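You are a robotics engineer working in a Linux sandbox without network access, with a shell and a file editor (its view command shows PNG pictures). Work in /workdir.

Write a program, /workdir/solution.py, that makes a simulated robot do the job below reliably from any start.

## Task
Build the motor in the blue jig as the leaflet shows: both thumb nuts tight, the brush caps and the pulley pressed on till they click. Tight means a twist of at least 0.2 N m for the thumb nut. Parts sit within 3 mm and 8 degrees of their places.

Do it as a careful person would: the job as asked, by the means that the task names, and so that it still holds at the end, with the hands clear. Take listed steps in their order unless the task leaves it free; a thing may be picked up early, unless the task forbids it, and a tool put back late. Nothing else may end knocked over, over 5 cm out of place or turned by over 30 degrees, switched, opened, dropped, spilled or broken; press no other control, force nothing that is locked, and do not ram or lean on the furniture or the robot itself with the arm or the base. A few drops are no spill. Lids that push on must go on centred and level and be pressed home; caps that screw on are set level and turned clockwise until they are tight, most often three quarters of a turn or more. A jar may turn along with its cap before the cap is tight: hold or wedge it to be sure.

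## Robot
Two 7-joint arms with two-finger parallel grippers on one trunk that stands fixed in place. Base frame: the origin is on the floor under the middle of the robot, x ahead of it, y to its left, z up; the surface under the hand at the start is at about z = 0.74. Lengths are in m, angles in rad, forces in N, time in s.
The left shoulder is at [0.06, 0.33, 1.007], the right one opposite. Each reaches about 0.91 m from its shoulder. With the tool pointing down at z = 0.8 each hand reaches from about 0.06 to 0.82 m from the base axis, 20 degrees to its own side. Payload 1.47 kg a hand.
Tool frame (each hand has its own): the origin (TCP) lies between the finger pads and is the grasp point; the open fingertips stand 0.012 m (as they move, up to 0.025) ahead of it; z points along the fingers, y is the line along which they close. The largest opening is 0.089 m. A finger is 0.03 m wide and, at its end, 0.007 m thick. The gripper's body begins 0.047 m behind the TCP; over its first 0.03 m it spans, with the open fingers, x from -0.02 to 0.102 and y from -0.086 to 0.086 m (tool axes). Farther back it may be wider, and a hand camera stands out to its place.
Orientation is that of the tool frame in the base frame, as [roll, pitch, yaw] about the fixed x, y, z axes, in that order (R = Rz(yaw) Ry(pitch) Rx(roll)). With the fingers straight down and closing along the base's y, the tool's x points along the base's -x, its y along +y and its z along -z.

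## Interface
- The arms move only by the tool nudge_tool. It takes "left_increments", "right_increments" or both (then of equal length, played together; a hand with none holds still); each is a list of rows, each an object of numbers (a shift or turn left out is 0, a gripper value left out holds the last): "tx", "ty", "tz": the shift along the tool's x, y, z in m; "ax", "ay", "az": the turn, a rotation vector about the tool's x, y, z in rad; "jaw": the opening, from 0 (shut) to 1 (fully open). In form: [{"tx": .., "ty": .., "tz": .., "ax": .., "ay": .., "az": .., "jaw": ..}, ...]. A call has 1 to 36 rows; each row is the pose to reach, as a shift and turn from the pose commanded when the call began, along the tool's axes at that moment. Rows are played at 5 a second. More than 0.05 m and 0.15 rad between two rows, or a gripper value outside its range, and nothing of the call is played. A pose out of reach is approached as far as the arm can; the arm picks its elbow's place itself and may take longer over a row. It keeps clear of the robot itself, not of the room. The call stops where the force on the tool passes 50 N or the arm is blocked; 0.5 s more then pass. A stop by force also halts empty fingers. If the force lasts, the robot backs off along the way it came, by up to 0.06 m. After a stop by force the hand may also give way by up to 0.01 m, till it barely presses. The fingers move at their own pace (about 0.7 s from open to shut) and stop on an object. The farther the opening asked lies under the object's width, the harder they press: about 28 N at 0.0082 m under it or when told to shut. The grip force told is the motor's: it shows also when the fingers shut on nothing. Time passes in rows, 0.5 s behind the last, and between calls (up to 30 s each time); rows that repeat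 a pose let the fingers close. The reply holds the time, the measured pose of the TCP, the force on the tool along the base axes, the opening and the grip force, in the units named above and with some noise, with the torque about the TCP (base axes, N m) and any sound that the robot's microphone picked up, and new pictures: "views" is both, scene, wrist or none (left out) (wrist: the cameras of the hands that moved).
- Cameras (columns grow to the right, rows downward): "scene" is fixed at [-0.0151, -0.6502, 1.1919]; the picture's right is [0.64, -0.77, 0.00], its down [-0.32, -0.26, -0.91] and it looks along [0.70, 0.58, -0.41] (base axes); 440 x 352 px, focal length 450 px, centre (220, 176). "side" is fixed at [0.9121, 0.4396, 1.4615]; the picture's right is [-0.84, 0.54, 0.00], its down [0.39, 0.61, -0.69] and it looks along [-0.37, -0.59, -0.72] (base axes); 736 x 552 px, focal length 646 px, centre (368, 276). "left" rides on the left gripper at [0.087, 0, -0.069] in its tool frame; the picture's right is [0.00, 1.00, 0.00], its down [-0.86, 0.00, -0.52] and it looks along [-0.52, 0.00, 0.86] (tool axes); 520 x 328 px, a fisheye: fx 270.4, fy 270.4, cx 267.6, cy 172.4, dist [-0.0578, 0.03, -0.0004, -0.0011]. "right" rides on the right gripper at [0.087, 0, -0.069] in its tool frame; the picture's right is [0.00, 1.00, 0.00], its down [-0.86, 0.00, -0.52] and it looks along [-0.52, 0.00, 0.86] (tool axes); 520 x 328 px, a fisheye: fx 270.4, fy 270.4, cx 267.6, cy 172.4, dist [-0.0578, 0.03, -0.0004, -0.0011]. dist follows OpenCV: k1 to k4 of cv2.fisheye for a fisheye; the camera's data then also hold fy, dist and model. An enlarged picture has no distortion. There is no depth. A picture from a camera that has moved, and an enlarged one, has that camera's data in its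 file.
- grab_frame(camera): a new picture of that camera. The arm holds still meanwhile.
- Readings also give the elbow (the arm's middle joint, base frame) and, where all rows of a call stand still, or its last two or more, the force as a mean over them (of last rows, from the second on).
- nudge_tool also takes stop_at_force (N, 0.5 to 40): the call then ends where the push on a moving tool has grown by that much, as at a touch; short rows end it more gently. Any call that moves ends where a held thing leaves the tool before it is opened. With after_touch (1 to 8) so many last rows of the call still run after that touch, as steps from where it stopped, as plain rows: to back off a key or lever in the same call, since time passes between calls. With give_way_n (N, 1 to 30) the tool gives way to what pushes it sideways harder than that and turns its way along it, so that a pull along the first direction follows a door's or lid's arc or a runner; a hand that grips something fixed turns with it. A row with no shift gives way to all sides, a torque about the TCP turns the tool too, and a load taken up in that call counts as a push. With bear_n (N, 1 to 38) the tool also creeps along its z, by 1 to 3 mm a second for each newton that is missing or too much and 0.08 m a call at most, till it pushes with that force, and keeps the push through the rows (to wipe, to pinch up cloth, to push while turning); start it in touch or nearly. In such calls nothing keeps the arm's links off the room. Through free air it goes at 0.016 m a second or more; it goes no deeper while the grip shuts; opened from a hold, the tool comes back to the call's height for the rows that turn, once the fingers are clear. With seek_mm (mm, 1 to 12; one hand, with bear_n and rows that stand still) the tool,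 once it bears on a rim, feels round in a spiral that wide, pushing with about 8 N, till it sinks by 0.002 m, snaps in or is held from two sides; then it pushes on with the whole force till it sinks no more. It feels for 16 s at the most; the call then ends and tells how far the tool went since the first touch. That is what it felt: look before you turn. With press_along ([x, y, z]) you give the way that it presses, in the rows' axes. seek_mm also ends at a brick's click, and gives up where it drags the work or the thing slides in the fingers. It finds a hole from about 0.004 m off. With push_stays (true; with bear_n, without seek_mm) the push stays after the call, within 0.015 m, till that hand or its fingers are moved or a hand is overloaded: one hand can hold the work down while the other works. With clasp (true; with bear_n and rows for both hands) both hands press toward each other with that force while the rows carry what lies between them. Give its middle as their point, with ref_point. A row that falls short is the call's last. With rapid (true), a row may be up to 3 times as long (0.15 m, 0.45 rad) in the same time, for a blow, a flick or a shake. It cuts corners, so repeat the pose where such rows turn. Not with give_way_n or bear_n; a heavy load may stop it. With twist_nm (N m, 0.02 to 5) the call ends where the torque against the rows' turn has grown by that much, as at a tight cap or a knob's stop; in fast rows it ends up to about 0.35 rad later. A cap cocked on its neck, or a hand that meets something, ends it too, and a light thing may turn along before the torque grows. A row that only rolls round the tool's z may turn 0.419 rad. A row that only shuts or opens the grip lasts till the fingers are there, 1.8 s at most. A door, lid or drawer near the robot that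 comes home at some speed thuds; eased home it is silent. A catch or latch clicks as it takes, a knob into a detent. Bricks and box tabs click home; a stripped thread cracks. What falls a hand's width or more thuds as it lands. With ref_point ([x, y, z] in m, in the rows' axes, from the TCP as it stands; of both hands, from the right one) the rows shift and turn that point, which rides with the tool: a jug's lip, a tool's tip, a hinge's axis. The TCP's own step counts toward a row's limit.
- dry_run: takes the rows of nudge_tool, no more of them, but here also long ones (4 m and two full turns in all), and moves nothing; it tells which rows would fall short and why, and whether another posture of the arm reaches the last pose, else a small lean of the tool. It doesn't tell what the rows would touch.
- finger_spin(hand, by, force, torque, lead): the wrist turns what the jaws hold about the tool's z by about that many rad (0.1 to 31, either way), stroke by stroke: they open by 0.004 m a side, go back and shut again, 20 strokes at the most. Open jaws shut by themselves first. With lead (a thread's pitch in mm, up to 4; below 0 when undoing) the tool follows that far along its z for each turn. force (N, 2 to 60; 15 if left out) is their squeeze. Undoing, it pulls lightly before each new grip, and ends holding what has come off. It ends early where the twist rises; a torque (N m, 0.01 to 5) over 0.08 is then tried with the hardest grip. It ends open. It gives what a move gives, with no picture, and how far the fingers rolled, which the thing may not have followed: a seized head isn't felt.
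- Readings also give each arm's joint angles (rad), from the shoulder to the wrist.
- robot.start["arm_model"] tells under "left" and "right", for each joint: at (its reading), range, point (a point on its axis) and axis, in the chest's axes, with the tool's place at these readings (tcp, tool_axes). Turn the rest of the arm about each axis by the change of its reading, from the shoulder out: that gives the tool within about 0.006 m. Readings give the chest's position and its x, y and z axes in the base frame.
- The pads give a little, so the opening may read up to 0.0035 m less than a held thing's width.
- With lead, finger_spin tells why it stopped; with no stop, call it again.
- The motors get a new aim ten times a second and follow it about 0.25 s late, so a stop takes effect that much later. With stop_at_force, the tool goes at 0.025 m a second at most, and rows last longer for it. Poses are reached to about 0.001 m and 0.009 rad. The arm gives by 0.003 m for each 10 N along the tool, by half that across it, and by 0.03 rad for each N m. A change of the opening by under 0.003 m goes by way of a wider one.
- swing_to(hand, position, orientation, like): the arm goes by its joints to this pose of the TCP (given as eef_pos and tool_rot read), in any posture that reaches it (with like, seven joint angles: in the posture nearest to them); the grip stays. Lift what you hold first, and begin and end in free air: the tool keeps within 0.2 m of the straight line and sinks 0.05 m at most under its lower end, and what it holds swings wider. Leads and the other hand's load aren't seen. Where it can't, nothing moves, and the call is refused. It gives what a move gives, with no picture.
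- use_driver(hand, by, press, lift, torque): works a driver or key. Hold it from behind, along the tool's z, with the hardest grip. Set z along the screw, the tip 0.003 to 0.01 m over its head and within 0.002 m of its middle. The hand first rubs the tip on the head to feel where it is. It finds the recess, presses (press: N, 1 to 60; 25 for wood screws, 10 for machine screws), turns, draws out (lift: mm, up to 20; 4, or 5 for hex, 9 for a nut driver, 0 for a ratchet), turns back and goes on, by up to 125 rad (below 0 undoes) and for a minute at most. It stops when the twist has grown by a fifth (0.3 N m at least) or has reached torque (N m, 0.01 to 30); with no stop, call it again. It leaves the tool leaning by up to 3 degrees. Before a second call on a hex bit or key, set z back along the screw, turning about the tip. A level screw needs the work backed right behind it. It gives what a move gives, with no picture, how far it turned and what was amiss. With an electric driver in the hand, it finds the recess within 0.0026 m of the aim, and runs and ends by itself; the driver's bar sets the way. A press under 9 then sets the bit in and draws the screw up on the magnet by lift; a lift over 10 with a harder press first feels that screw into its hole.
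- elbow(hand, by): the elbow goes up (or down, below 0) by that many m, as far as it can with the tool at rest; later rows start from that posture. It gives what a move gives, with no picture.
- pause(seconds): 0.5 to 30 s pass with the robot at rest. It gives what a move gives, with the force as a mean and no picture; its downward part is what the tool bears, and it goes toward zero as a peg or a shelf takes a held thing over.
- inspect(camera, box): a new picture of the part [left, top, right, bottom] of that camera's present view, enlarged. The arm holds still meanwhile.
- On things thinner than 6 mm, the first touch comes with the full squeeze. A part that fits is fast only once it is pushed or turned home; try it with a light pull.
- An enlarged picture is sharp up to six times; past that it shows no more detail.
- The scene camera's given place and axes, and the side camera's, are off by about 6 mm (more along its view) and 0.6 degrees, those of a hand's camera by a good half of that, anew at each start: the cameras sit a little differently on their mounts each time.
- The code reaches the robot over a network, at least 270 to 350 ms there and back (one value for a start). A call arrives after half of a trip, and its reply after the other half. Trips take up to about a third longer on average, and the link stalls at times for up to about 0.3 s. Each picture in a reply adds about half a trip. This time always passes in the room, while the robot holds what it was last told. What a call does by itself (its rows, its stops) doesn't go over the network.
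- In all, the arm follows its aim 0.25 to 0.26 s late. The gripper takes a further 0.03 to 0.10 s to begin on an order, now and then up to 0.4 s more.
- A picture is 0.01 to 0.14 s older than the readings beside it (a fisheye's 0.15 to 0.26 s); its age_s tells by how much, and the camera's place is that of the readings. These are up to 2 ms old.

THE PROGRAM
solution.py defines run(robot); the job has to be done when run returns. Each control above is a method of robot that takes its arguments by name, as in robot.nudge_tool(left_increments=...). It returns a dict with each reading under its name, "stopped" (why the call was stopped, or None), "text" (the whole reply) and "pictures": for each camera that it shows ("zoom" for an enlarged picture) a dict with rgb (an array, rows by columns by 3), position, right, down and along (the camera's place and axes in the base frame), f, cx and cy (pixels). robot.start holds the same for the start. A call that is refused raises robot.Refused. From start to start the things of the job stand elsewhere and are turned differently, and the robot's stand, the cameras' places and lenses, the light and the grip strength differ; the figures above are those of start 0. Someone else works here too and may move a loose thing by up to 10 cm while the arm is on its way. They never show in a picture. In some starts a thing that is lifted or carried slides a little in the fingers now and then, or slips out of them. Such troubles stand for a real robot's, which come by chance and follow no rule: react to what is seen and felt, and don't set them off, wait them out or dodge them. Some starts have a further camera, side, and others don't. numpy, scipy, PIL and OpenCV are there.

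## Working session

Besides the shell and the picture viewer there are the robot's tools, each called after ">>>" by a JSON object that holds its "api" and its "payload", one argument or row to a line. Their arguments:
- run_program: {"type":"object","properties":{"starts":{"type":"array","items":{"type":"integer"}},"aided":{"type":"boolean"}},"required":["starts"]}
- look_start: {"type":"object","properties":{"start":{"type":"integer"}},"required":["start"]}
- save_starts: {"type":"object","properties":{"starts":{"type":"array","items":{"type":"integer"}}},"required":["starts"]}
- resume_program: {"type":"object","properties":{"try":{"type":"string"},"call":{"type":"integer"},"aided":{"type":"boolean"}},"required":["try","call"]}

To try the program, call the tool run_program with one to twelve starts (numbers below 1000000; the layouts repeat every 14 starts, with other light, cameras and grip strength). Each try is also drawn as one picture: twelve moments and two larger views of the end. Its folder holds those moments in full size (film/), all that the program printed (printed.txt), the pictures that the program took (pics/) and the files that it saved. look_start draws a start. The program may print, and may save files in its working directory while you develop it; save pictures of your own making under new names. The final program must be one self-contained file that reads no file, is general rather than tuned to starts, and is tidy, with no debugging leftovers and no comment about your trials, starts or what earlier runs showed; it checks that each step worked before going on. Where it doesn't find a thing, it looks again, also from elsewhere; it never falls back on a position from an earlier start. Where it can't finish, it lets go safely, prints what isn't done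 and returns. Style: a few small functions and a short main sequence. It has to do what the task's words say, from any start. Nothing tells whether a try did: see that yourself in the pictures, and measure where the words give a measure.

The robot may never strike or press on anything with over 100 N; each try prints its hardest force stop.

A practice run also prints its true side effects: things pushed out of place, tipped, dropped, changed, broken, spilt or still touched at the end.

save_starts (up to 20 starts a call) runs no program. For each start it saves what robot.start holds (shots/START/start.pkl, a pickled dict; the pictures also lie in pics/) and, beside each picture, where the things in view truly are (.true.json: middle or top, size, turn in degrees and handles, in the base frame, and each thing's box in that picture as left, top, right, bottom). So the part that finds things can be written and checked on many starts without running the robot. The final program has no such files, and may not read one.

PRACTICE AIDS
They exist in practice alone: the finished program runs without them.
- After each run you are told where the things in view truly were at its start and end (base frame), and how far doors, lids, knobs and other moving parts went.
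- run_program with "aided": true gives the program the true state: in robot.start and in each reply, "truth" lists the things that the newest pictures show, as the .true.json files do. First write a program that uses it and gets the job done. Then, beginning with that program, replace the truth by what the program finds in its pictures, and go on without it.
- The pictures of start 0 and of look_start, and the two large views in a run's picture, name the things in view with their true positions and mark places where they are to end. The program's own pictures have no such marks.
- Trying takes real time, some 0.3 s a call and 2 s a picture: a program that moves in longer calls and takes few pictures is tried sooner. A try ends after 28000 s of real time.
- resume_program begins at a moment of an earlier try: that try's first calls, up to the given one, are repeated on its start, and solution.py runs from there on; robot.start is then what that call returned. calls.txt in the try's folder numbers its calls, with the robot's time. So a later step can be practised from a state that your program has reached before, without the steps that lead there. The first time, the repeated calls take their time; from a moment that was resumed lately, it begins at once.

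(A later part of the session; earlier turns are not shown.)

```bash
cd /workdir && cat src/d_hand.py src/e_find.py
```

```text
# ---------------------------------------------------------------- hands

FULL_OPENING = 88.7
ARM_LENGTH = 644.0
WRIST_RANGE = 2.95
WRIST_BALL = np.vstack([circle(50, -25), circle(35, -42), circle(15, -52)])
ROW_KEYS = ("tx", "ty", "tz", "ax", "ay", "az")


def tip_length(opening):
    """How far the fingertips stand ahead of the TCP: they swing on links of 55 mm."""
    return np.sqrt(55.0 ** 2 - (opening / 2 - 8.9) ** 2) - 30.0


def finger_boxes(opening):
    """The fingers as rows of (middle x, middle y, half x, half y, back z, front z) in the tool frame."""
    half, tip = opening / 2, tip_length(opening)
    return [box for side in (-1, 1) for box in (
        (0, side * (half + 3.5), 15, 3.5, tip - 70, tip),
        (0, side * (half + 10), 9, 3.5, tip - 70, tip - 9),
        (0, side * (half + 15), 15, 8, tip - 70, tip - 36),
        (0, side * (half + 30), 9, 9, tip - 80, tip - 48),
        (0, side * (half + 44), 9, 9, tip - 100, tip - 62))]


def tool_pose(place, heading, lean=(0.0, 0.0)):
    """Fingers down, the camera toward the heading, and the whole leant about a level axis."""
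    return twist([*place, *lean, 0]) @ pose(yaw=heading, roll=PI)


def heading_and_lean(tool):
    axis = np.array([tool[1, 2], -tool[0, 2], 0.0])
    lean = axis * np.arctan2(norm(axis), -tool[2, 2]) / max(norm(axis), 1e-9)
    return bearing((twist([0, 0, 0, *-lean]) @ tool)[:, 0]), lean[:2]


def backed_off(tool, height):
    """The pose, raised by a height in the plane of the pads."""
    up = np.array([0.0, 0.0, 1.0]) - tool[2, 1] * tool[:3, 1]
    return pose(*height * up / up[2]) @ tool


class Hand:
    """One arm with its gripper and its camera."""

    def __init__(self, robot, name):
        self.robot, self.name = robot, name
        self.side = 1 if name == "left" else -1
        self.load, self.origin = None, None     # what it holds, in the tool frame, and where that came from
        self.clicked, self.mishaps = False, []
        start = self.read(robot.start)
        self.aim = self.tool
        self.shoulder = 1000 * (np.array(start["chest position"]) + start["arm_model"][name]["point"][0])
        picture = start["pictures"].get(name) or robot.grab_frame(camera=name)["pictures"][name]
        self.given_mount = self.mount = inv(self.tool) @ camera_pose(picture)
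        self.first_view = View(picture, self.tool @ self.mount, self.tool, self.opening)

    def read(self, reply):
        roll, pitch, yaw = reply[self.name + "_tool_rot"]
        self.tool = pose(*1000 * np.array(reply[self.name + "_eef_pos"]), yaw, pitch, roll)
        self.opening = 1000 * reply[self.name + "_gripper_width"]
        self.force = np.array(reply[self.name + "_wrist_force"])
        self.torque, self.squeeze = np.array(reply[self.name + "_torque"]), reply.get(self.name + "_grip_force")  #dev
        self.joints = np.array(reply[self.name + "_joint angles"])
        self.wrist = self.side * self.joints[6]
        self.clicked |= bool(re.search("heard:.*(snap|click)", reply["text"]))
        return reply

    def outward(self, tool):
        return bearing(tool[:3, 3] - self.shoulder)

    def stretch(self, tool):
        """How far from the shoulder the wrist must at least be for this pose."""
        x, y, z = (self.shoulder - tool[:3, 3]) @ tool[:3, :3]
        return np.hypot(np.hypot(x, y) - 76.0, z + 247.0)

    def wrist_at(self, tool):
        return wrap(heading_and_lean(tool)[0] - self.outward(tool))

    def wrist_points(self, tool):
        """Points on the underside of the wrist, which stands behind the gripper and toward the shoulder."""
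        inward = twist([0, 0, 0, *heading_and_lean(tool)[1], 0]) @ twist([0, 0, 0, 0, 0, self.outward(tool) + PI])
        return carry(tool, [0, 0, -247]) + 76 * inward[:3, 0] + WRIST_BALL

    def reaches(self, tool):
        return self.stretch(tool) < ARM_LENGTH - 4 and abs(self.wrist_at(tool)) < WRIST_RANGE

    def upright_at(self, point, wrist=None):
        """Fingers down at a point, with the wrist at an angle or about as it is."""
        wrist = np.clip(self.wrist, -2.6, 2.6) if wrist is None else wrist
        return tool_pose(point, bearing(point - self.shoulder) + wrist)

    def drawn_in(self, tool):
        """The pose, shifted toward the shoulder as far as the arm's length asks for."""
        out = self.outward(tool)
        for _ in range(100):
            if self.stretch(tool) < ARM_LENGTH:
                break
            tool = pose(-4 * np.cos(out), -4 * np.sin(out)) @ tool
        return tool

    def play(self, poses, opening=None, **options):
        """Runs the poses as the rows of one call. Returns why it was stopped, or None."""
        steps = np.array([untwist(inv(self.aim) @ target) for target in poses]) / [1000, 1000, 1000, 1, 1, 1]
        steps[:, 5] = np.unwrap(steps[:, 5])
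        jaw = {} if opening is None else {"jaw": float(np.clip(opening / FULL_OPENING, 0, 1))}
        rows = [dict(zip(ROW_KEYS, step), **jaw) for step in steps.round(7).tolist()]
        reply = self.read(self.robot.nudge_tool(**{self.name + "_increments": rows}, **options))
        if reply["stopped"] or "bear_n" in options or "out of reach" in reply["text"] or not self.is_at(poses[-1], 12):
            self.aim = self.tool
        else:
            # The hand lands a little off at random, so one reading tells only part of where it is aimed.
            self.aim = poses[-1] @ twist(untwist(inv(poses[-1]) @ self.tool) * 0.35 * (norm(self.force) < 6))
        if self.load and (self.opening < 2 or "left the tool" in reply["text"]):
            name, self.load = self.load.kind.name, None
            raise Trouble(f"the {name} slipped out of the fingers")
        return reply["stopped"]

    def is_at(self, tool, within=5.0):
        miss = untwist(inv(tool) @ self.tool)
        return max(norm(miss[:3]), 150 * norm(miss[3:])) < within

    def way(self, targets, step):
        """Poses along straight lines through the targets, turning the way round that the wrist allows."""
        heading, lean = heading_and_lean(self.aim)
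        unwound = self.outward(self.aim) + self.wrist
        states = [np.r_[self.aim[:3, 3], unwound + wrap(heading - unwound), lean]]
        for target in targets:
            heading, lean = heading_and_lean(target)
            turn = wrap(heading - states[-1][3])
            if abs(turn) > 0.1 and abs(states[-1][3] + turn - self.outward(target)) > 3.2:
                turn = self.outward(target) + self.wrist_at(target) - states[-1][3]
            end = np.r_[target[:3, 3], states[-1][3] + turn, lean]
            count = max(norm((end - states[-1])[:3]) / step, norm((end - states[-1])[3:]) / 0.12)
            if count > 0.02 or target is targets[-1]:
                states += [*np.linspace(states[-1], end, int(count) + 2)[1:], end]
        return [self.drawn_in(tool_pose(state[:3], state[3], state[4:])) for state in states[1:]]

    def move(self, *targets, opening=None, step=40.0):
        """Goes through free air from target to target. Tells whether it got to the last one."""
        poses = self.way(targets, step)
        poses.append(poses[-1])
        while poses:
            turns = np.cumsum([norm(untwist(inv(a) @ b)[3:]) for a, b in zip([self.aim] + poses, poses[:36])])
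            count = int(np.sum(turns < 3.0))
            end = poses[count - 1]
            if stopped := self.play(poses[:count], opening):
                raise Trouble(f"the {self.name} hand was {stopped}")
            if not self.is_at(end): log('  miss', short(inv(end) @ self.tool))  #dev
            if self.is_at(end, 20) and not self.is_at(end):
                self.play([end] * 2)
            if not self.is_at(end):
                return False
            poses = poses[count:]
        return True

    def fly(self, *targets, opening=None):
        """Moves high over the table; where the arm ends up cramped, it swings into an easy posture and comes again."""
        if self.move(*targets, opening=opening) and max(abs(self.joints[[0, 2]])) < 2.75:
            return
        log('  cramped', self.joints)  #dev
        easy = self.upright_at(self.shoulder + [480, -70 * self.side, 60])
        self.move(raised(self.aim, easy[2, 3] - self.aim[2, 3]), easy)
        self.read(self.robot.swing_to(
            hand=self.name, position=(easy[:3, 3] / 1000).tolist(), orientation=[PI, 0.0, bearing(easy[:, 0])],
            like=[-self.side * self.outward(easy), 0.5, 0, 1.8, 0, 1, self.side * self.wrist_at(easy)]))
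        self.aim = self.tool
        if not self.move(*(targets[1:] or targets), opening=opening):
            raise Trouble(f"the {self.name} arm fell short")

    def set_opening(self, opening):
        self.play([self.aim] * 2, opening)

    def roll(self, wrist, opening, step=0.41, **options):
        """Sets the opening, then rolls the wrist to an angle. Returns why it was stopped, or None."""
        angle = self.wrist - wrist
        return self.play([self.aim @ pose(yaw=part) for part in np.linspace(0, angle, int(abs(angle) / step) + 2)],
                         opening, **options)

    def look(self, point=None, radius=0.0):
        """A picture of the hand's camera: all of it, or enlarged round a point."""
        if point is None:
            picture = self.robot.grab_frame(camera=self.name)["pictures"][self.name]
        else:
            local = carry(inv(self.tool @ self.mount), point)
            lens = self.first_view
            half = np.clip(lens.focal * radius / norm(local), 43, lens.size[1] / 2 - 1)
            middle = np.clip(lens.pixels(local[None])[0], half, lens.size - half)
            box = [int(value) for value in (*(middle - half), *(middle + half))]
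            picture = self.robot.inspect(camera=self.name, box=box)["pictures"]["zoom"]
        tool = camera_pose(picture) @ inv(self.given_mount)
        tool[:3, 3] = self.tool[:3, 3]
        return View(picture, tool @ self.mount, tool, self.opening)


# ---------------------------------------------------------------- finding things

ROUGH_TABLE = 740.0
NEAR, FAR = 280.0, 930.0


def disc(radius):
    return np.uint8(np.hypot(*np.mgrid[-radius:radius + 1, -radius:radius + 1]) < radius + 0.5)


class Chart:
    """Several views laid onto level planes; on each plane, what lies at that height comes out sharp."""
    CELL = 2.0

    def __init__(self, views, table, low, high, earlier=None):
        self.views, self.table, self.earlier = views, table, earlier
        self.grid = np.dstack(np.meshgrid(*(np.arange(a, b, self.CELL) for a, b in zip(low, high)), indexing="ij"))
        self.planes = {}

    def plane(self, height):
        """The median tones of the views at a height over the table."""
        if height not in self.planes:
            points = np.insert(self.grid.reshape(-1, 2), 2, self.table + height, axis=1)
            layers = []
            for view in self.views:
                pixels = view.project(points)
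                pixels[~view.frames(pixels)] = -9
                layers.append(cv2.remap(view.tones, np.float32(pixels.reshape(self.grid.shape)), None, cv2.INTER_LINEAR,
                                        borderValue=(np.nan,) * 3))
            layers = np.sort(np.stack(layers, axis=-1))
            seen = np.isfinite(layers).sum(axis=-1, keepdims=True)
            middle = np.concatenate([(seen - 1) // 2, seen // 2], axis=-1)
            self.planes[height] = np.nan_to_num(np.take_along_axis(layers, middle, axis=-1).mean(axis=-1))
        return self.planes[height]

    def likeness(self, tone, height):
        return np.exp(-0.5 * norm((self.plane(height) - tone) / (np.abs(tone) * 0.2 + [0.3, 0.04, 0.05]), axis=2) ** 2)

    @cached_property
    def clutter(self):
        """Where anything stands on the table."""
        tones = self.plane(7)
        strange = (norm(tones[..., 1:], axis=2) > 0.1) | (tones[..., 0] < -0.8)
        return cv2.morphologyEx(np.uint8(ndimage.binary_fill_holes(strange)), cv2.MORPH_OPEN, disc(3))

    @cached_property
    def leaflets(self):
        """Where the leaflets stand: they are wide, and reach to the back of the table."""
        labels = ndimage.label(cv2.morphologyEx(self.clutter, cv2.MORPH_OPEN, np.ones((15, 31))))[0]
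        return np.isin(labels, labels[self.grid[..., 0] > FAR - 10]) & (labels > 0)

    @cached_property
    def rack(self):
        """Where the wooden rack lies."""
        wood = cv2.morphologyEx(np.uint8(self.likeness(WOOD, 7) > 0.1), cv2.MORPH_CLOSE, disc(8))
        return cv2.morphologyEx(wood, cv2.MORPH_OPEN, np.ones((15, 15))) > 0

    def spots(self, tone, inner, outer, height, count):
        """The best places for a ring of this tone with none of it farther outside, as (merit, point)."""
        reach = int(outer / self.CELL) + 7
        radii = self.CELL * np.hypot(*np.mgrid[-reach:reach + 1, -reach:reach + 1])
        ring, around = (radii >= inner) & (radii <= outer), abs(radii - outer - 8) < 4
        merit = cv2.filter2D(self.likeness(tone, height), -1, ring / ring.sum() - around / around.sum())
        merit[(self.earlier or self).leaflets] = 0
        peaks = (merit == ndimage.maximum_filter(merit, 13)) & (merit > max(0.08, 0.25 * merit.max()))
        found = [(value, np.r_[point, self.table + height]) for value, point in zip(merit[peaks], self.grid[peaks])]
        return sorted(found, key=lambda spot: -spot[0])[:count]

    def best_views(self, point, others, size):
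        """The nearest views that show a point, and have all within a size of it in the picture."""
        surroundings = point + 0.7 * size * np.vstack([np.eye(3), -np.eye(3)])
        views = [view for view in self.views
                 if view.frames(view.project(surroundings)).all() and view.shows(point[None], others)[0]]
        return sorted(views, key=lambda view: -view.scale(point))[:5]

    def denies(self, thing, others):
        """Whether the views show well that the thing is not at its place."""
        views = [view for view in self.best_views(thing.middle, others, thing.kind.size)
                 if view.scale(thing.middle) > 0.75]
        return len(views) > 1 and fit(views, *thing, ON_TABLE, (3, 1), others)[1] < 0.45

    def candidates(self, kind, others, attitudes=(np.eye(4),)):
        """Places where the views show such a part, apart from the other things, as (merit, thing), the best first."""
        found = []
        for attitude in attitudes:
            inner, outer, height = kind.patch
            anchor = carry(attitude, [0, 0, height])
            lowest = min(0.0, (kind.corners @ attitude[2, :3]).min())
            turn = PI if kind.turns == 2 else 0.0
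            if abs(attitude[2, 2]) < 0.99:
                inner, turn = 0, 2 * PI
            for merit, spot in self.spots(kind.tone, inner, outer, round(anchor[2] - lowest), kind.count + 4):
                near = [other for other in others if norm(other.middle - spot) < 110]
                views = self.best_views(spot, near, kind.size)
                if len(views) < 2 or any(covers(other, spot) for other in others):
                    continue
                guesses = [pose(*spot[:2], self.table - lowest, yaw) @ pose(*-anchor[:2]) @ attitude
                           for yaw in np.linspace(0, turn, int(turn * kind.size / 11) + 1, endpoint=False)]
                place = max((fit(views[:3], kind, guess, spans=(6,)) for guess in guesses), key=lambda hit: hit[1])[0]
                place = fit(views, kind, place, SHIFTS, (kind.height / 10 + 2, 2), near)[0]
                place, support = fit(views, kind, place, UPRIGHT, (1.5,), near)
                found.append((support * merit ** 0.25, Thing(kind, place)))
                log('   cand', kind.name, merit, support, short(place))  #dev
        return sorted(found, key=lambda hit: -hit[0])

    def fallen(self, kind, others):
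        """The best guess, as (support, thing), for a part that may lie at any height and lean on other things."""
        inner, outer, height = kind.patch
        alike = [other for other in others if other.kind is kind]
        levels = {level: max((merit for merit, spot in self.spots(kind.tone, inner, outer, level + height, 3)
                              if not any(covers(other, spot) for other in alike)), default=0.0)
                  for level in range(10, 121, 10)}
        found = []
        for level in [0] + sorted(levels, key=levels.get)[-2:]:
            attitudes = [raised(attitude, level) for attitude in [pose()] + kind.toppled]
            for _, thing in self.candidates(kind, alike, attitudes)[:3]:
                place, support = fit_leaning(self.views, *thing, others)
                log('   lean', kind.name, level, support, short(place))  #dev
                found.append((support, Thing(kind, place)))
        return max(found, key=lambda hit: hit[0], default=(0.0, None))


def covers(thing, point):
    """Whether a point lies within the thing, as seen from above."""
    shadow = cv2.convexHull(np.float32(carry(thing.place, thing.kind.corners)[:, :2]))
    return cv2.pointPolygonTest(shadow, (float(point[0]), float(point[1])), False) > 0


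def views_round(hand, jig):
    """Enlarged pictures of the jig from all sides, with the jig in different places of the lens."""
    views, middle = [], carry(jig, JIG.middle)
    outward, way = hand.outward(jig), np.copysign(1, hand.wrist)
    for turn, lean, sight, distance in (
            (2.7, (0, 0), (0, 0.05), 290), (1.7, (0.3, -0.15), (0.45, -0.25), 270), (0.7, (0, -0.4), (-0.4, -0.3), 300),
            (-0.4, (0, -0.15), (0, 0), 270), (-1.5, (-0.3, -0.15), (0, -0.35), 250),
            (-2.6, (0, -0.35), (-0.45, -0.2), 330), (-2.7, (0, 0), (0.4, -0.3), 260)):
        tool = tool_pose((0, 0, 0), outward + way * turn, pose(yaw=outward)[:2, :2] @ lean)
        ray = np.r_[sight, 1.0]
        tool[:3, 3] = middle - carry(tool @ hand.mount, distance * ray / norm(ray))
        tool[2, 3] = max(tool[2, 3], jig[2, 3] + 185)
        hand.fly(hand.drawn_in(tool))
        views.append(hand.look(middle, 95))
    return views


def calibrate(albums, jig):
    """Finds how each camera truly sits on its hand, from that hand's views of the jig. Returns the jig's pose."""
    pairs = [(index, view) for index, album in enumerate(albums.values()) for view in album]
    views = [view for _, view in pairs]
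    jig = max((fit(views[::4], JIG, jig @ pose(yaw=yaw), spans=(20, 6)) for yaw in np.arange(0, PI, PI / 8)),
              key=lambda hit: sum(fit([view], JIG, hit[0], spans=(8,))[1] for view in views[::4]))[0]
    places = [fit([view], JIG, fit([view], JIG, jig, spans=(16, 6))[0], UPRIGHT, (5, 2))[0] for view in views]
    mounts = [hand.mount for hand in albums]
    for loss in ("soft_l1", "cauchy", "cauchy"):
        found = [(index, Edges(view, JIG, place, 0.4)) for (index, view), place in zip(pairs, places)]
        found = [(index, edges, *edges.nearest()) for index, edges in found if len(edges.points) >= 20]

        def corrected(x):
            return jig @ pose(*x[:4]), [mount @ twist(change) for mount, change in zip(mounts, x[4:].reshape(-1, 6))]

        def misfit(x):
            place, seats = corrected(x)
            return np.concatenate([(edges.shift(place, edges.view.tool @ seats[index]) - offsets) * (strength > 0.2)
                                   for index, edges, offsets, strength in found])

        jig, mounts = corrected(least_squares(misfit, np.zeros(4 + 6 * len(mounts)), loss=loss, f_scale=0.7,
                                              x_scale="jac").x)
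        places = [jig] * len(views)
        for index, view in pairs:
            view.camera = view.tool @ mounts[index]
    if min(fit(album, JIG, jig, spans=())[1] for album in albums.values()) < 0.5:
        raise Trouble("the pictures of the jig do not agree")
    for hand, mount in zip(albums, mounts):
        hand.mount = mount
    return jig
```

```bash
cd /workdir && cat src/f_plan.py src/g_bench.py
```

```text
# ---------------------------------------------------------------- planning

RACK_HEIGHT, PEG_HEIGHT = 6.0, 42.0
PICK_GAP, RELEASE_GAP = 10.0, 5.0
TRAVEL_HEIGHT = 160.0
LEANS = np.radians(sorted(range(-170, 181, 10), key=abs))


def box_points(x, y, half_x, half_y, back, front, step=3.0):
    """Points all over the surface of a box."""
    axes = [np.linspace(low, high, int((high - low) / step) + 2)
            for low, high in ((x - half_x, x + half_x), (y - half_y, y + half_y), (back, front))]
    points = np.stack(np.meshgrid(*axes, indexing="ij"), axis=-1)
    skin = np.ones(points.shape[:3], bool)
    skin[1:-1, 1:-1, 1:-1] = False
    return points[skin]


@cache
def gripper_points(width, opening):
    """The room that the gripper takes while its fingers go from an opening to a width, in the tool frame."""
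    boxes = [(0, 0, 20, 50, -77, -47, 5), (0, 0, 37, 52, -170, -77, 6), (0, 0, 48, 48, -300, -170, 12),
             (-45, 0, 13, 17, -127, -85, 5), (89, 0, 15, 15, -100, -65, 5), (65, 0, 30, 10, -135, -100, 6)]
    return np.vstack([box_points(*box) for box in boxes + finger_boxes(width) + finger_boxes(opening)])


def cloud(hand):
    """Points all over the hand and its load, in the tool frame."""
    points = gripper_points(round(hand.opening), round(hand.opening))
    return np.vstack([points, carry(hand.load.place, hand.load.kind.corners)]) if hand.load else points


class Relief:
    """The heights of all that stands on the table, to tell how much room there is for a hand that comes from above."""
    MARGINS = (1, 3, 6, 12)

    def __init__(self, corner, ground, things):
        self.corner, self.table = corner, float(ground.min())
        heights = ground.copy()
        for kind, place in things:
            for solid in kind.solids:
                points = carry(place, solid.corners)
                cells = np.rint(points[:, 1::-1] - corner[::-1]).astype(np.int32)
                shadow = cv2.fillConvexPoly(np.zeros(ground.shape, np.uint8), cv2.convexHull(cells), 1) > 0
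                heights[shadow] = np.maximum(heights[shadow], points[:, 2].max())
        self.layers = [cv2.dilate(heights, disc(margin)) for margin in self.MARGINS]

    def room(self, points):
        """How many of the margins the points keep."""
        cells = np.clip(np.rint(points[:, :2] - self.corner).astype(int), 0, np.array(self.layers[0].shape) - 1)
        for kept, layer in enumerate(self.layers):
            if np.any(points[:, 2] < layer[cells[:, 0], cells[:, 1]] + 0.8):
                return kept
        return len(self.layers)


def ground_of(chart, things):
    """The table's heights, mm by mm, with all that is not one of the things: leaflets, the rack, other people's work."""
    unknown = chart.clutter.copy()
    for kind, place in things:
        cells = np.int32((carry(place, kind.corners)[:, 1::-1] - chart.grid[0, 0, ::-1]) / chart.CELL)
        shadow = cv2.fillConvexPoly(np.zeros_like(unknown), cv2.convexHull(cells), 1)
        unknown[cv2.dilate(shadow, disc(int(3 + min(kind.height, 50) / 5))) > 0] = 0
    unknown = cv2.morphologyEx(unknown, cv2.MORPH_OPEN, disc(5))
    heights = np.where(unknown, 10 + 2 * chart.CELL * ndimage.distance_transform_edt(unknown), 0).clip(0, 120)
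    heights[chart.rack] = RACK_HEIGHT
    for kind, place in things:
        if kind is SLEEVE:
            heights[norm(chart.grid - place[:2, 3], axis=2) < 4] = PEG_HEIGHT * (place[2, 2] > 0.9)
    behind = np.cumsum(np.cumsum(chart.leaflets, axis=0) > 0, axis=0) * chart.CELL
    heights = np.maximum(heights, np.minimum(3 * behind, 290))
    return np.float32(np.kron(heights, np.ones((2, 2))) + chart.table)


def grip_on(kind, hold, lean, shift, stances):
    """The tool's pose in the part's frame, for a lean about the closing line, and how deep the pads reach.

    The fingertips go as deep as the hold allows, and stay off the table in each stance of the part.
    """
    grip = pose(hold.x, 0, (hold.low + hold.high) / 2, hold.yaw, -lean, PI)
    depth = (hold.high - hold.low) / 2
    for stance in stances:
        up, floor = np.array([0.0, 0.0, 1.0]), hold.low
        if stance[2, 2] < 0.9:
            up, floor = stance[2, :3], (kind.corners @ stance[2, :3]).min() + 1.7
        along, across, ahead = up @ grip[:3, :3]
        corner = 15 * abs(along) + along * shift + (hold.width / 2 + 12) * abs(across)
        depth = min(depth, (up @ grip[:3, 3] - floor - corner) / max(-ahead, 1e-3))
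    return grip @ pose(-shift, 0, depth - tip_length(hold.width)), depth


def closes_freely(kind, grip, width):
    """Whether no other bit of the part is in the gripper's way."""
    points = carry(grip, gripper_points(width + 3, width + 3))
    points = points[norm(points - kind.middle, axis=1) < kind.size + 2]
    return all(np.all((points @ solid.faces[:, :3].T + solid.faces[:, 3]).max(axis=1) > 1.2) for solid in kind.solids)


@dataclass
class Plan:
    """Which hand takes a thing, how, and where to. Start and goal are those of its look-alike poses that suit the grip."""
    cost: float
    hand: Hand
    thing: Thing
    width: float
    grip: np.ndarray
    start: np.ndarray
    goal: Seat


def look_alikes(seats):
    return [replace(seat, place=seat.place @ pose(yaw=yaw))
            for seat in seats for yaw in np.linspace(0, 2 * PI, seat.kind.turns, endpoint=False)]


def stance_cost(hand, relief, place, grip, width, gap):
    """What speaks against holding a part like this at a place; infinite where it cannot be done."""
    tool = place @ grip
    high = tool.copy()
    high[2, 3] += max(0.0, relief.table + TRAVEL_HEIGHT - place[2, 3])
    if not (hand.reaches(tool) and hand.reaches(high)) or relief.room(hand.wrist_points(tool)) < 2:
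        return np.inf
    cost = (np.inf, 3.0, 1.2, 0.4, 0.0)[relief.room(carry(tool, gripper_points(width, width + gap)))]
    sight = np.linspace(carry(tool, hand.mount[:3, 3]), carry(tool, [0, 0, tip_length(width) - 4]), 50)[:-6]
    cost += (2.0, 0.6, 0.3, 0.1, 0.0)[relief.room(sight)]
    cost += sum(3.0 for failed in hand.mishaps if norm((tool - failed) / [0.7, 0.7, 0.7, 25]) < 1)
    return cost + (hand.wrist_at(tool) / PI) ** 4 + 2 * (hand.stretch(high) / ARM_LENGTH) ** 6


def best_stance(hand, relief, seats, grip, width, gap):
    costs = [stance_cost(hand, relief, seat.release, grip, width, gap) for seat in seats]
    return min(costs), seats[np.argmin(costs)]


def suited(seats, turn):
    """Those of the seats at which a hand, so turned against the part, points down with its closing line most level."""
    slopes = [(abs(up[1]), seat) for seat in seats if -(up := seat.place[2] @ turn)[2] > np.cos(seat.most_lean)]
    least = min([slope for slope, _ in slopes] + [0.45])
    return [seat for slope, seat in slopes if slope < least + 0.05]


def grips(kind, starts, goals):
    """The grips that suit some of the starts and some of the goals, as (cost, width, grip, those starts and goals)."""
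    for lean, hold in itertools.product(LEANS, kind.holds):
        turn = pose(yaw=hold.yaw, pitch=-lean, roll=PI)
        ends = suited(starts, turn), suited(goals, turn)
        if all(ends):
            stances = [min((seat.place for seat in end), key=lambda place: place[2] @ turn[:, 2]) for end in ends]
            ups = np.array([stance[2] @ turn for stance in stances])
            tilts = np.arccos(np.minimum(1.0, -ups[:, 2]))
            cost = sum(2.5 * tilts + tilts ** 4 + 10 * abs(ups[:, 1]))
            for shift in (0, 7, -7, 10, -10, 12, -12)[:7 if max(tilts) > 0.3 else 5]:
                grip, depth = grip_on(kind, hold, lean, shift, stances)
                if depth > 0.5:
                    yield cost + abs(shift) / 8 + 3 - 6 * depth / (hold.high - hold.low), hold.width, grip, ends


def plan_move(hands, relief, thing, seats):
    """The best way to take a thing to one of the seats, or None."""
    best, least = None, np.inf
    options = grips(thing.kind, look_alikes([Seat(*thing)]), look_alikes(seats))
    for (cost, width, grip, (starts, goals)), hand in itertools.product(sorted(options, key=lambda hit: hit[0]), hands):
        if cost >= least:
            break
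        taking, start = best_stance(hand, relief, starts, grip, width, PICK_GAP)
        if cost + taking < least:
            leaving, goal = best_stance(hand, relief, goals, grip, width, RELEASE_GAP)
            if cost + taking + leaving < least and closes_freely(thing.kind, grip, width):
                least = cost + taking + leaving
                best = Plan(least, hand, thing, width, grip, start.place, goal)
    return best


# ---------------------------------------------------------------- the bench

LOOKING_HEIGHT = 210.0
WORK_PLACE = 385.0
STATIONS = np.array([(-90, -70), (30, -70), (30, 70), (-90, 70)])


class Bench:
    """Both hands, and what is known of the table."""

    def __init__(self, robot):
        self.hands = [Hand(robot, name) for name in ("left", "right")]
        self.hand = None                    # the one that is at work
        self.table, self.jig, self.motor = ROUGH_TABLE, None, None
        self.chart, self.corner, self.ground = None, None, None
        self.built, self.loose, self.ever_seen, self.not_there = [], [], [], []

    def things(self, *without):
        built = [Thing(seat.kind, self.motor @ seat.place) for seat in self.built]
        return [self.jig] + built + [thing for thing in self.loose if thing not in without]

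    def around(self, thing):
        """The things that may hide part of this one."""
        return [other for other in self.things() if (distance := norm(other.middle - thing.middle)) < 140
                and (other.kind is not thing.kind or distance > 10)]

    def relief(self, *without):
        return Relief(self.corner, self.ground, self.things(*without))

    def aloft(self, hand, tool):
        """The pose, raised till the hand and its load pass over all parts."""
        return hand.drawn_in(raised(tool, max(0.0, self.table + TRAVEL_HEIGHT - carry(tool, cloud(hand))[:, 2].min())))

    def route(self, hand, tool):
        """Up, across and down; round the leaflet where that is in the way."""
        up, over = self.aloft(hand, hand.aim), self.aloft(hand, tool)
        relief = self.ground is not None and self.relief()
        if relief and any(relief.room(carry(on_way, cloud(hand))) < 3 for on_way in hand.way([up, over], 20)
                          if apart(on_way, up) > 10):
            log('  detour')  #dev
            return up, *(pose(min(0.0, self.jig.place[0, 3] - end[0, 3])) @ end for end in (up, over)), over, tool
        return up, over, tool

    def park(self, hand):
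        hand.fly(*self.route(hand, hand.upright_at(hand.shoulder + [400, 210 * hand.side, 0])))

    def take_turn(self, hand):
        if hand is not self.hand:
            self.park(self.hands[hand.side > 0])
            self.hand = hand

    def travel(self, hand, tool, opening=None):
        self.take_turn(hand)
        hand.fly(*self.route(hand, tool), opening=opening)

    def hand_for(self, point):
        """The hand at work if it reaches the point with its fingers down, else the nearer one."""
        if self.hand.stretch(self.hand.upright_at(point)) < ARM_LENGTH - 10:
            return self.hand
        return self.hands[int(point[1] < 0)]

    def views_from(self, stations, height=LOOKING_HEIGHT, target=None):
        """Pictures from above these places, looking away from the robot: wide ones, or enlarged round a target."""
        views = []
        for x, y in stations:
            hand, point = self.hands[int(y < 0)], np.array([x, y, self.table + height])
            wrist = np.clip(np.copysign(PI, hand.wrist) - hand.outward(pose(*point)), -2.85, 2.85)
            self.travel(hand, hand.drawn_in(hand.upright_at(point, wrist)), FULL_OPENING)
            views.append(hand.look(target, 110))
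        return views

    def find_jig(self):
        """Finds the blue jig, and from it how the cameras sit on the hands."""
        views = [hand.first_view for hand in self.hands]
        for lanes in ((), (100, -100), (-350, 350)):
            views += self.views_from([(520, lane) for lane in lanes], 260)
            spots = Chart(views, self.table, (250, -700), (900, 700)).spots(JIG.tone, *JIG.patch, 1)
            log('jig', spots)  #dev
            if spots and spots[0][0] > 0.3:
                break
        else:
            raise Trouble("the blue jig was not found")
        rough, albums = pose(*spots[0][1][:2], self.table), {}
        for hand in self.hands:
            self.take_turn(hand)
            albums[hand] = views_round(hand, rough)
        self.jig = Thing(JIG, calibrate(albums, rough))
        self.table, self.motor = self.jig.place[2, 3], raised(self.jig.place, JIG.height)
        log('jig', short(self.jig.place))  #dev

    def missing(self):
        return [kind for kind in PARTS + [SOCKET] if sum(thing.kind is kind for thing in self.things()) < kind.count]

    def stations_round(self, point):
        return np.clip(point[:2], *self.jig.place[:2, 3] + [(-130, -330), (100, 330)]) + STATIONS

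    def tours(self, near):
        """Sets of places to look from: round a point, over the whole work place, and between the places of that."""
        x, y = self.jig.place[:2, 3]
        if near is not None:
            yield self.stations_round(near)
        for lanes, rows in ((range(-320, 321, 160), (-220, -100, 20, 130)), (range(-400, 401, 160), (-160, -40, 80))):
            lanes = sorted(y + np.array(lanes), key=lambda lane: (lane * self.hand.side < 0, abs(lane)))
            yield [(x + row, lane) for index, lane in enumerate(lanes) for row in rows[::1 - 2 * (index % 2)]]

    def find_parts(self, wanted, near=None):
        """Looks for the loose parts, from more and more places till those of the wanted kinds are found."""
        y = self.jig.place[1, 3]
        for stations in self.tours(near):
            chart = Chart(self.views_from(stations), self.table, (NEAR, y - 500), (FAR, y + 500), self.chart)
            self.loose = [thing for thing in self.loose if not chart.denies(thing, self.around(thing))]
            log('missing', [kind.name for kind in self.missing()])  #dev
            if not self.chart:
                self.chart, self.corner = chart, chart.grid[0, 0]
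                self.recognise(chart, first=True)
            self.recognise(chart, first=False)
            self.ground = ground_of(self.chart, [self.jig] + self.ever_seen)
            if not set(wanted) & set(self.missing()):
                return

    def recognise(self, chart, first):
        """Adds the missing parts that the chart shows: at first only those that stand upright in the work place."""
        for kind in self.missing():
            attitudes = [pose()] + ([] if first or kind is SOCKET else kind.toppled)
            for merit, thing in chart.candidates(kind, self.things()[1:], attitudes):
                inside = abs(thing.middle[1] - self.jig.place[1, 3]) < WORK_PLACE
                needed = (0.5 if inside else np.inf) if first else (0.45 if inside else 0.6)
                taken = any(covers(other, thing.middle) for other in self.things()[1:])
                refuted = sum(thing.matches(other, 8, 0.3) for other in self.not_there) > 1
                if merit > needed and not taken and not refuted and kind in self.missing():
                    self.settle(thing)
                    self.loose.append(thing)
                    self.ever_seen.append(Thing(*thing))
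                    log('found', kind.name, merit, short(thing.place))  #dev

    def find_fallen(self, kind, point):
        """Looks for a part under the point where it left the fingers. Returns it, or None."""
        views = self.views_from(self.stations_round(point), target=np.r_[point[:2], self.table + 40])
        others = [other for other in self.things() if norm(other.middle[:2] - point[:2]) < 180]
        support, thing = Chart(views, self.table, point[:2] - 110, point[:2] + 110).fallen(kind, others)
        log('  fallen', support, thing and short(thing.place))  #dev
        return thing if support > 0.45 else None

    def settle(self, thing):
        """Sets a thing's height to that of what it stands on."""
        floor = 0.0
        if covers(self.jig, thing.middle):
            floor = JIG.height
        elif thing.kind is not SOCKET and self.chart.rack[norm(self.chart.grid - thing.middle[:2], axis=2) < 2].any():
            floor = RACK_HEIGHT
        thing.place[2, 3] = self.table + floor - min(0.0, (thing.kind.corners @ thing.place[2, :3]).min())

    def stopovers(self, kind, attitude=None):
        """Seats where a part can wait: for the armature its socket, else places on the table with room round them."""
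        sockets = [thing.place for thing in self.loose if thing.kind is SOCKET]
        if kind is ARMATURE and sockets and attitude is None:
            return [Seat(kind, raised(sockets[0], 12), 12, SOCKET_TOP)]
        room = ndimage.distance_transform_edt(self.relief().layers[0][::4, ::4] < self.table + 1) * 4 - kind.size
        points = self.corner + 4 * np.dstack(np.indices(room.shape))
        merit = np.minimum(room, 60) - 0.15 * norm(points - (470, self.jig.place[1, 3] / 2), axis=2)
        merit[(room < 8) | (abs(points[..., 0] - 530) > 160)] = -np.inf
        turn = 2 * PI if attitude is not None else PI if kind.turns == 2 else 0.1
        seats = []
        for _ in range(3):
            if np.isfinite(merit.max()):
                spot = points[merit == merit.max()][0]
                merit[norm(points - spot, axis=2) < 70] = -np.inf
                seats += [Seat(kind, pose(*spot, self.table, yaw) @ kind.resting(pose() if attitude is None else attitude))
                          for yaw in np.arange(0, turn, PI / 6)]
        return seats

    def plan(self, things, seats, *without):
        """The best way to take one of the things to one of the seats, or None."""
        plans = [plan_move(self.hands, self.relief(thing, *without), thing, seats) for thing in things]
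        return min(filter(None, plans), key=lambda plan: plan.cost, default=None)

    def view_motor(self, seats, turn=0.0):
        """Looks at the motor with the parts in these seats, and follows its place by its studs while they show."""
        point = np.r_[self.motor[:2, 3], self.table + LOOKING_HEIGHT]
        hand = self.hand_for(point)
        wrist = np.clip(hand.wrist - np.copysign(turn, hand.wrist), -2.8, 2.8)
        self.travel(hand, hand.drawn_in(hand.upright_at(point, wrist) @ pose(-30)))
        view = hand.look(carry(self.motor, [0, 0, 70]), 80)
        places = {seat.kind: seat.place for seat in seats}
        kind, offset = (TOP_BELL, places[TOP_BELL]) if NUT in places else (STUD_TIPS, pose())
        mark = Thing(kind, self.motor @ offset)
        place, support = fit([view], *mark, ON_TABLE, (5, 1.5), self.around(mark) if NUT in places else ())
        log('  motor', support, short(inv(self.jig.place) @ place)[[0, 1, 5]])  #dev
        if support > 0.45:
            self.motor = place @ inv(offset)
        return view

    def check_seat(self, seat):
        """Makes sure that the seat's part is at its place, if need be from a second side. Returns its pose."""
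        for turn in (0.0, 2.0):
            view = self.view_motor(self.built + [seat], turn)
            part = seat.filled(self.motor)
            place, support = fit([view], *part, ON_TABLE, (3, 1), self.around(part))
            log('  sits', support, short(inv(part.place) @ place)[[0, 1, 5]])  #dev
            if support > 0.4 and Thing(seat.kind, place).matches(self.goal(seat), 3, 0.12):
                return place
        raise Trouble(f"the {seat.kind.name} is not seen at its place")

    def goal(self, seat):
        return seat.filled(self.motor if self.built else raised(self.jig.place, JIG.height))
```

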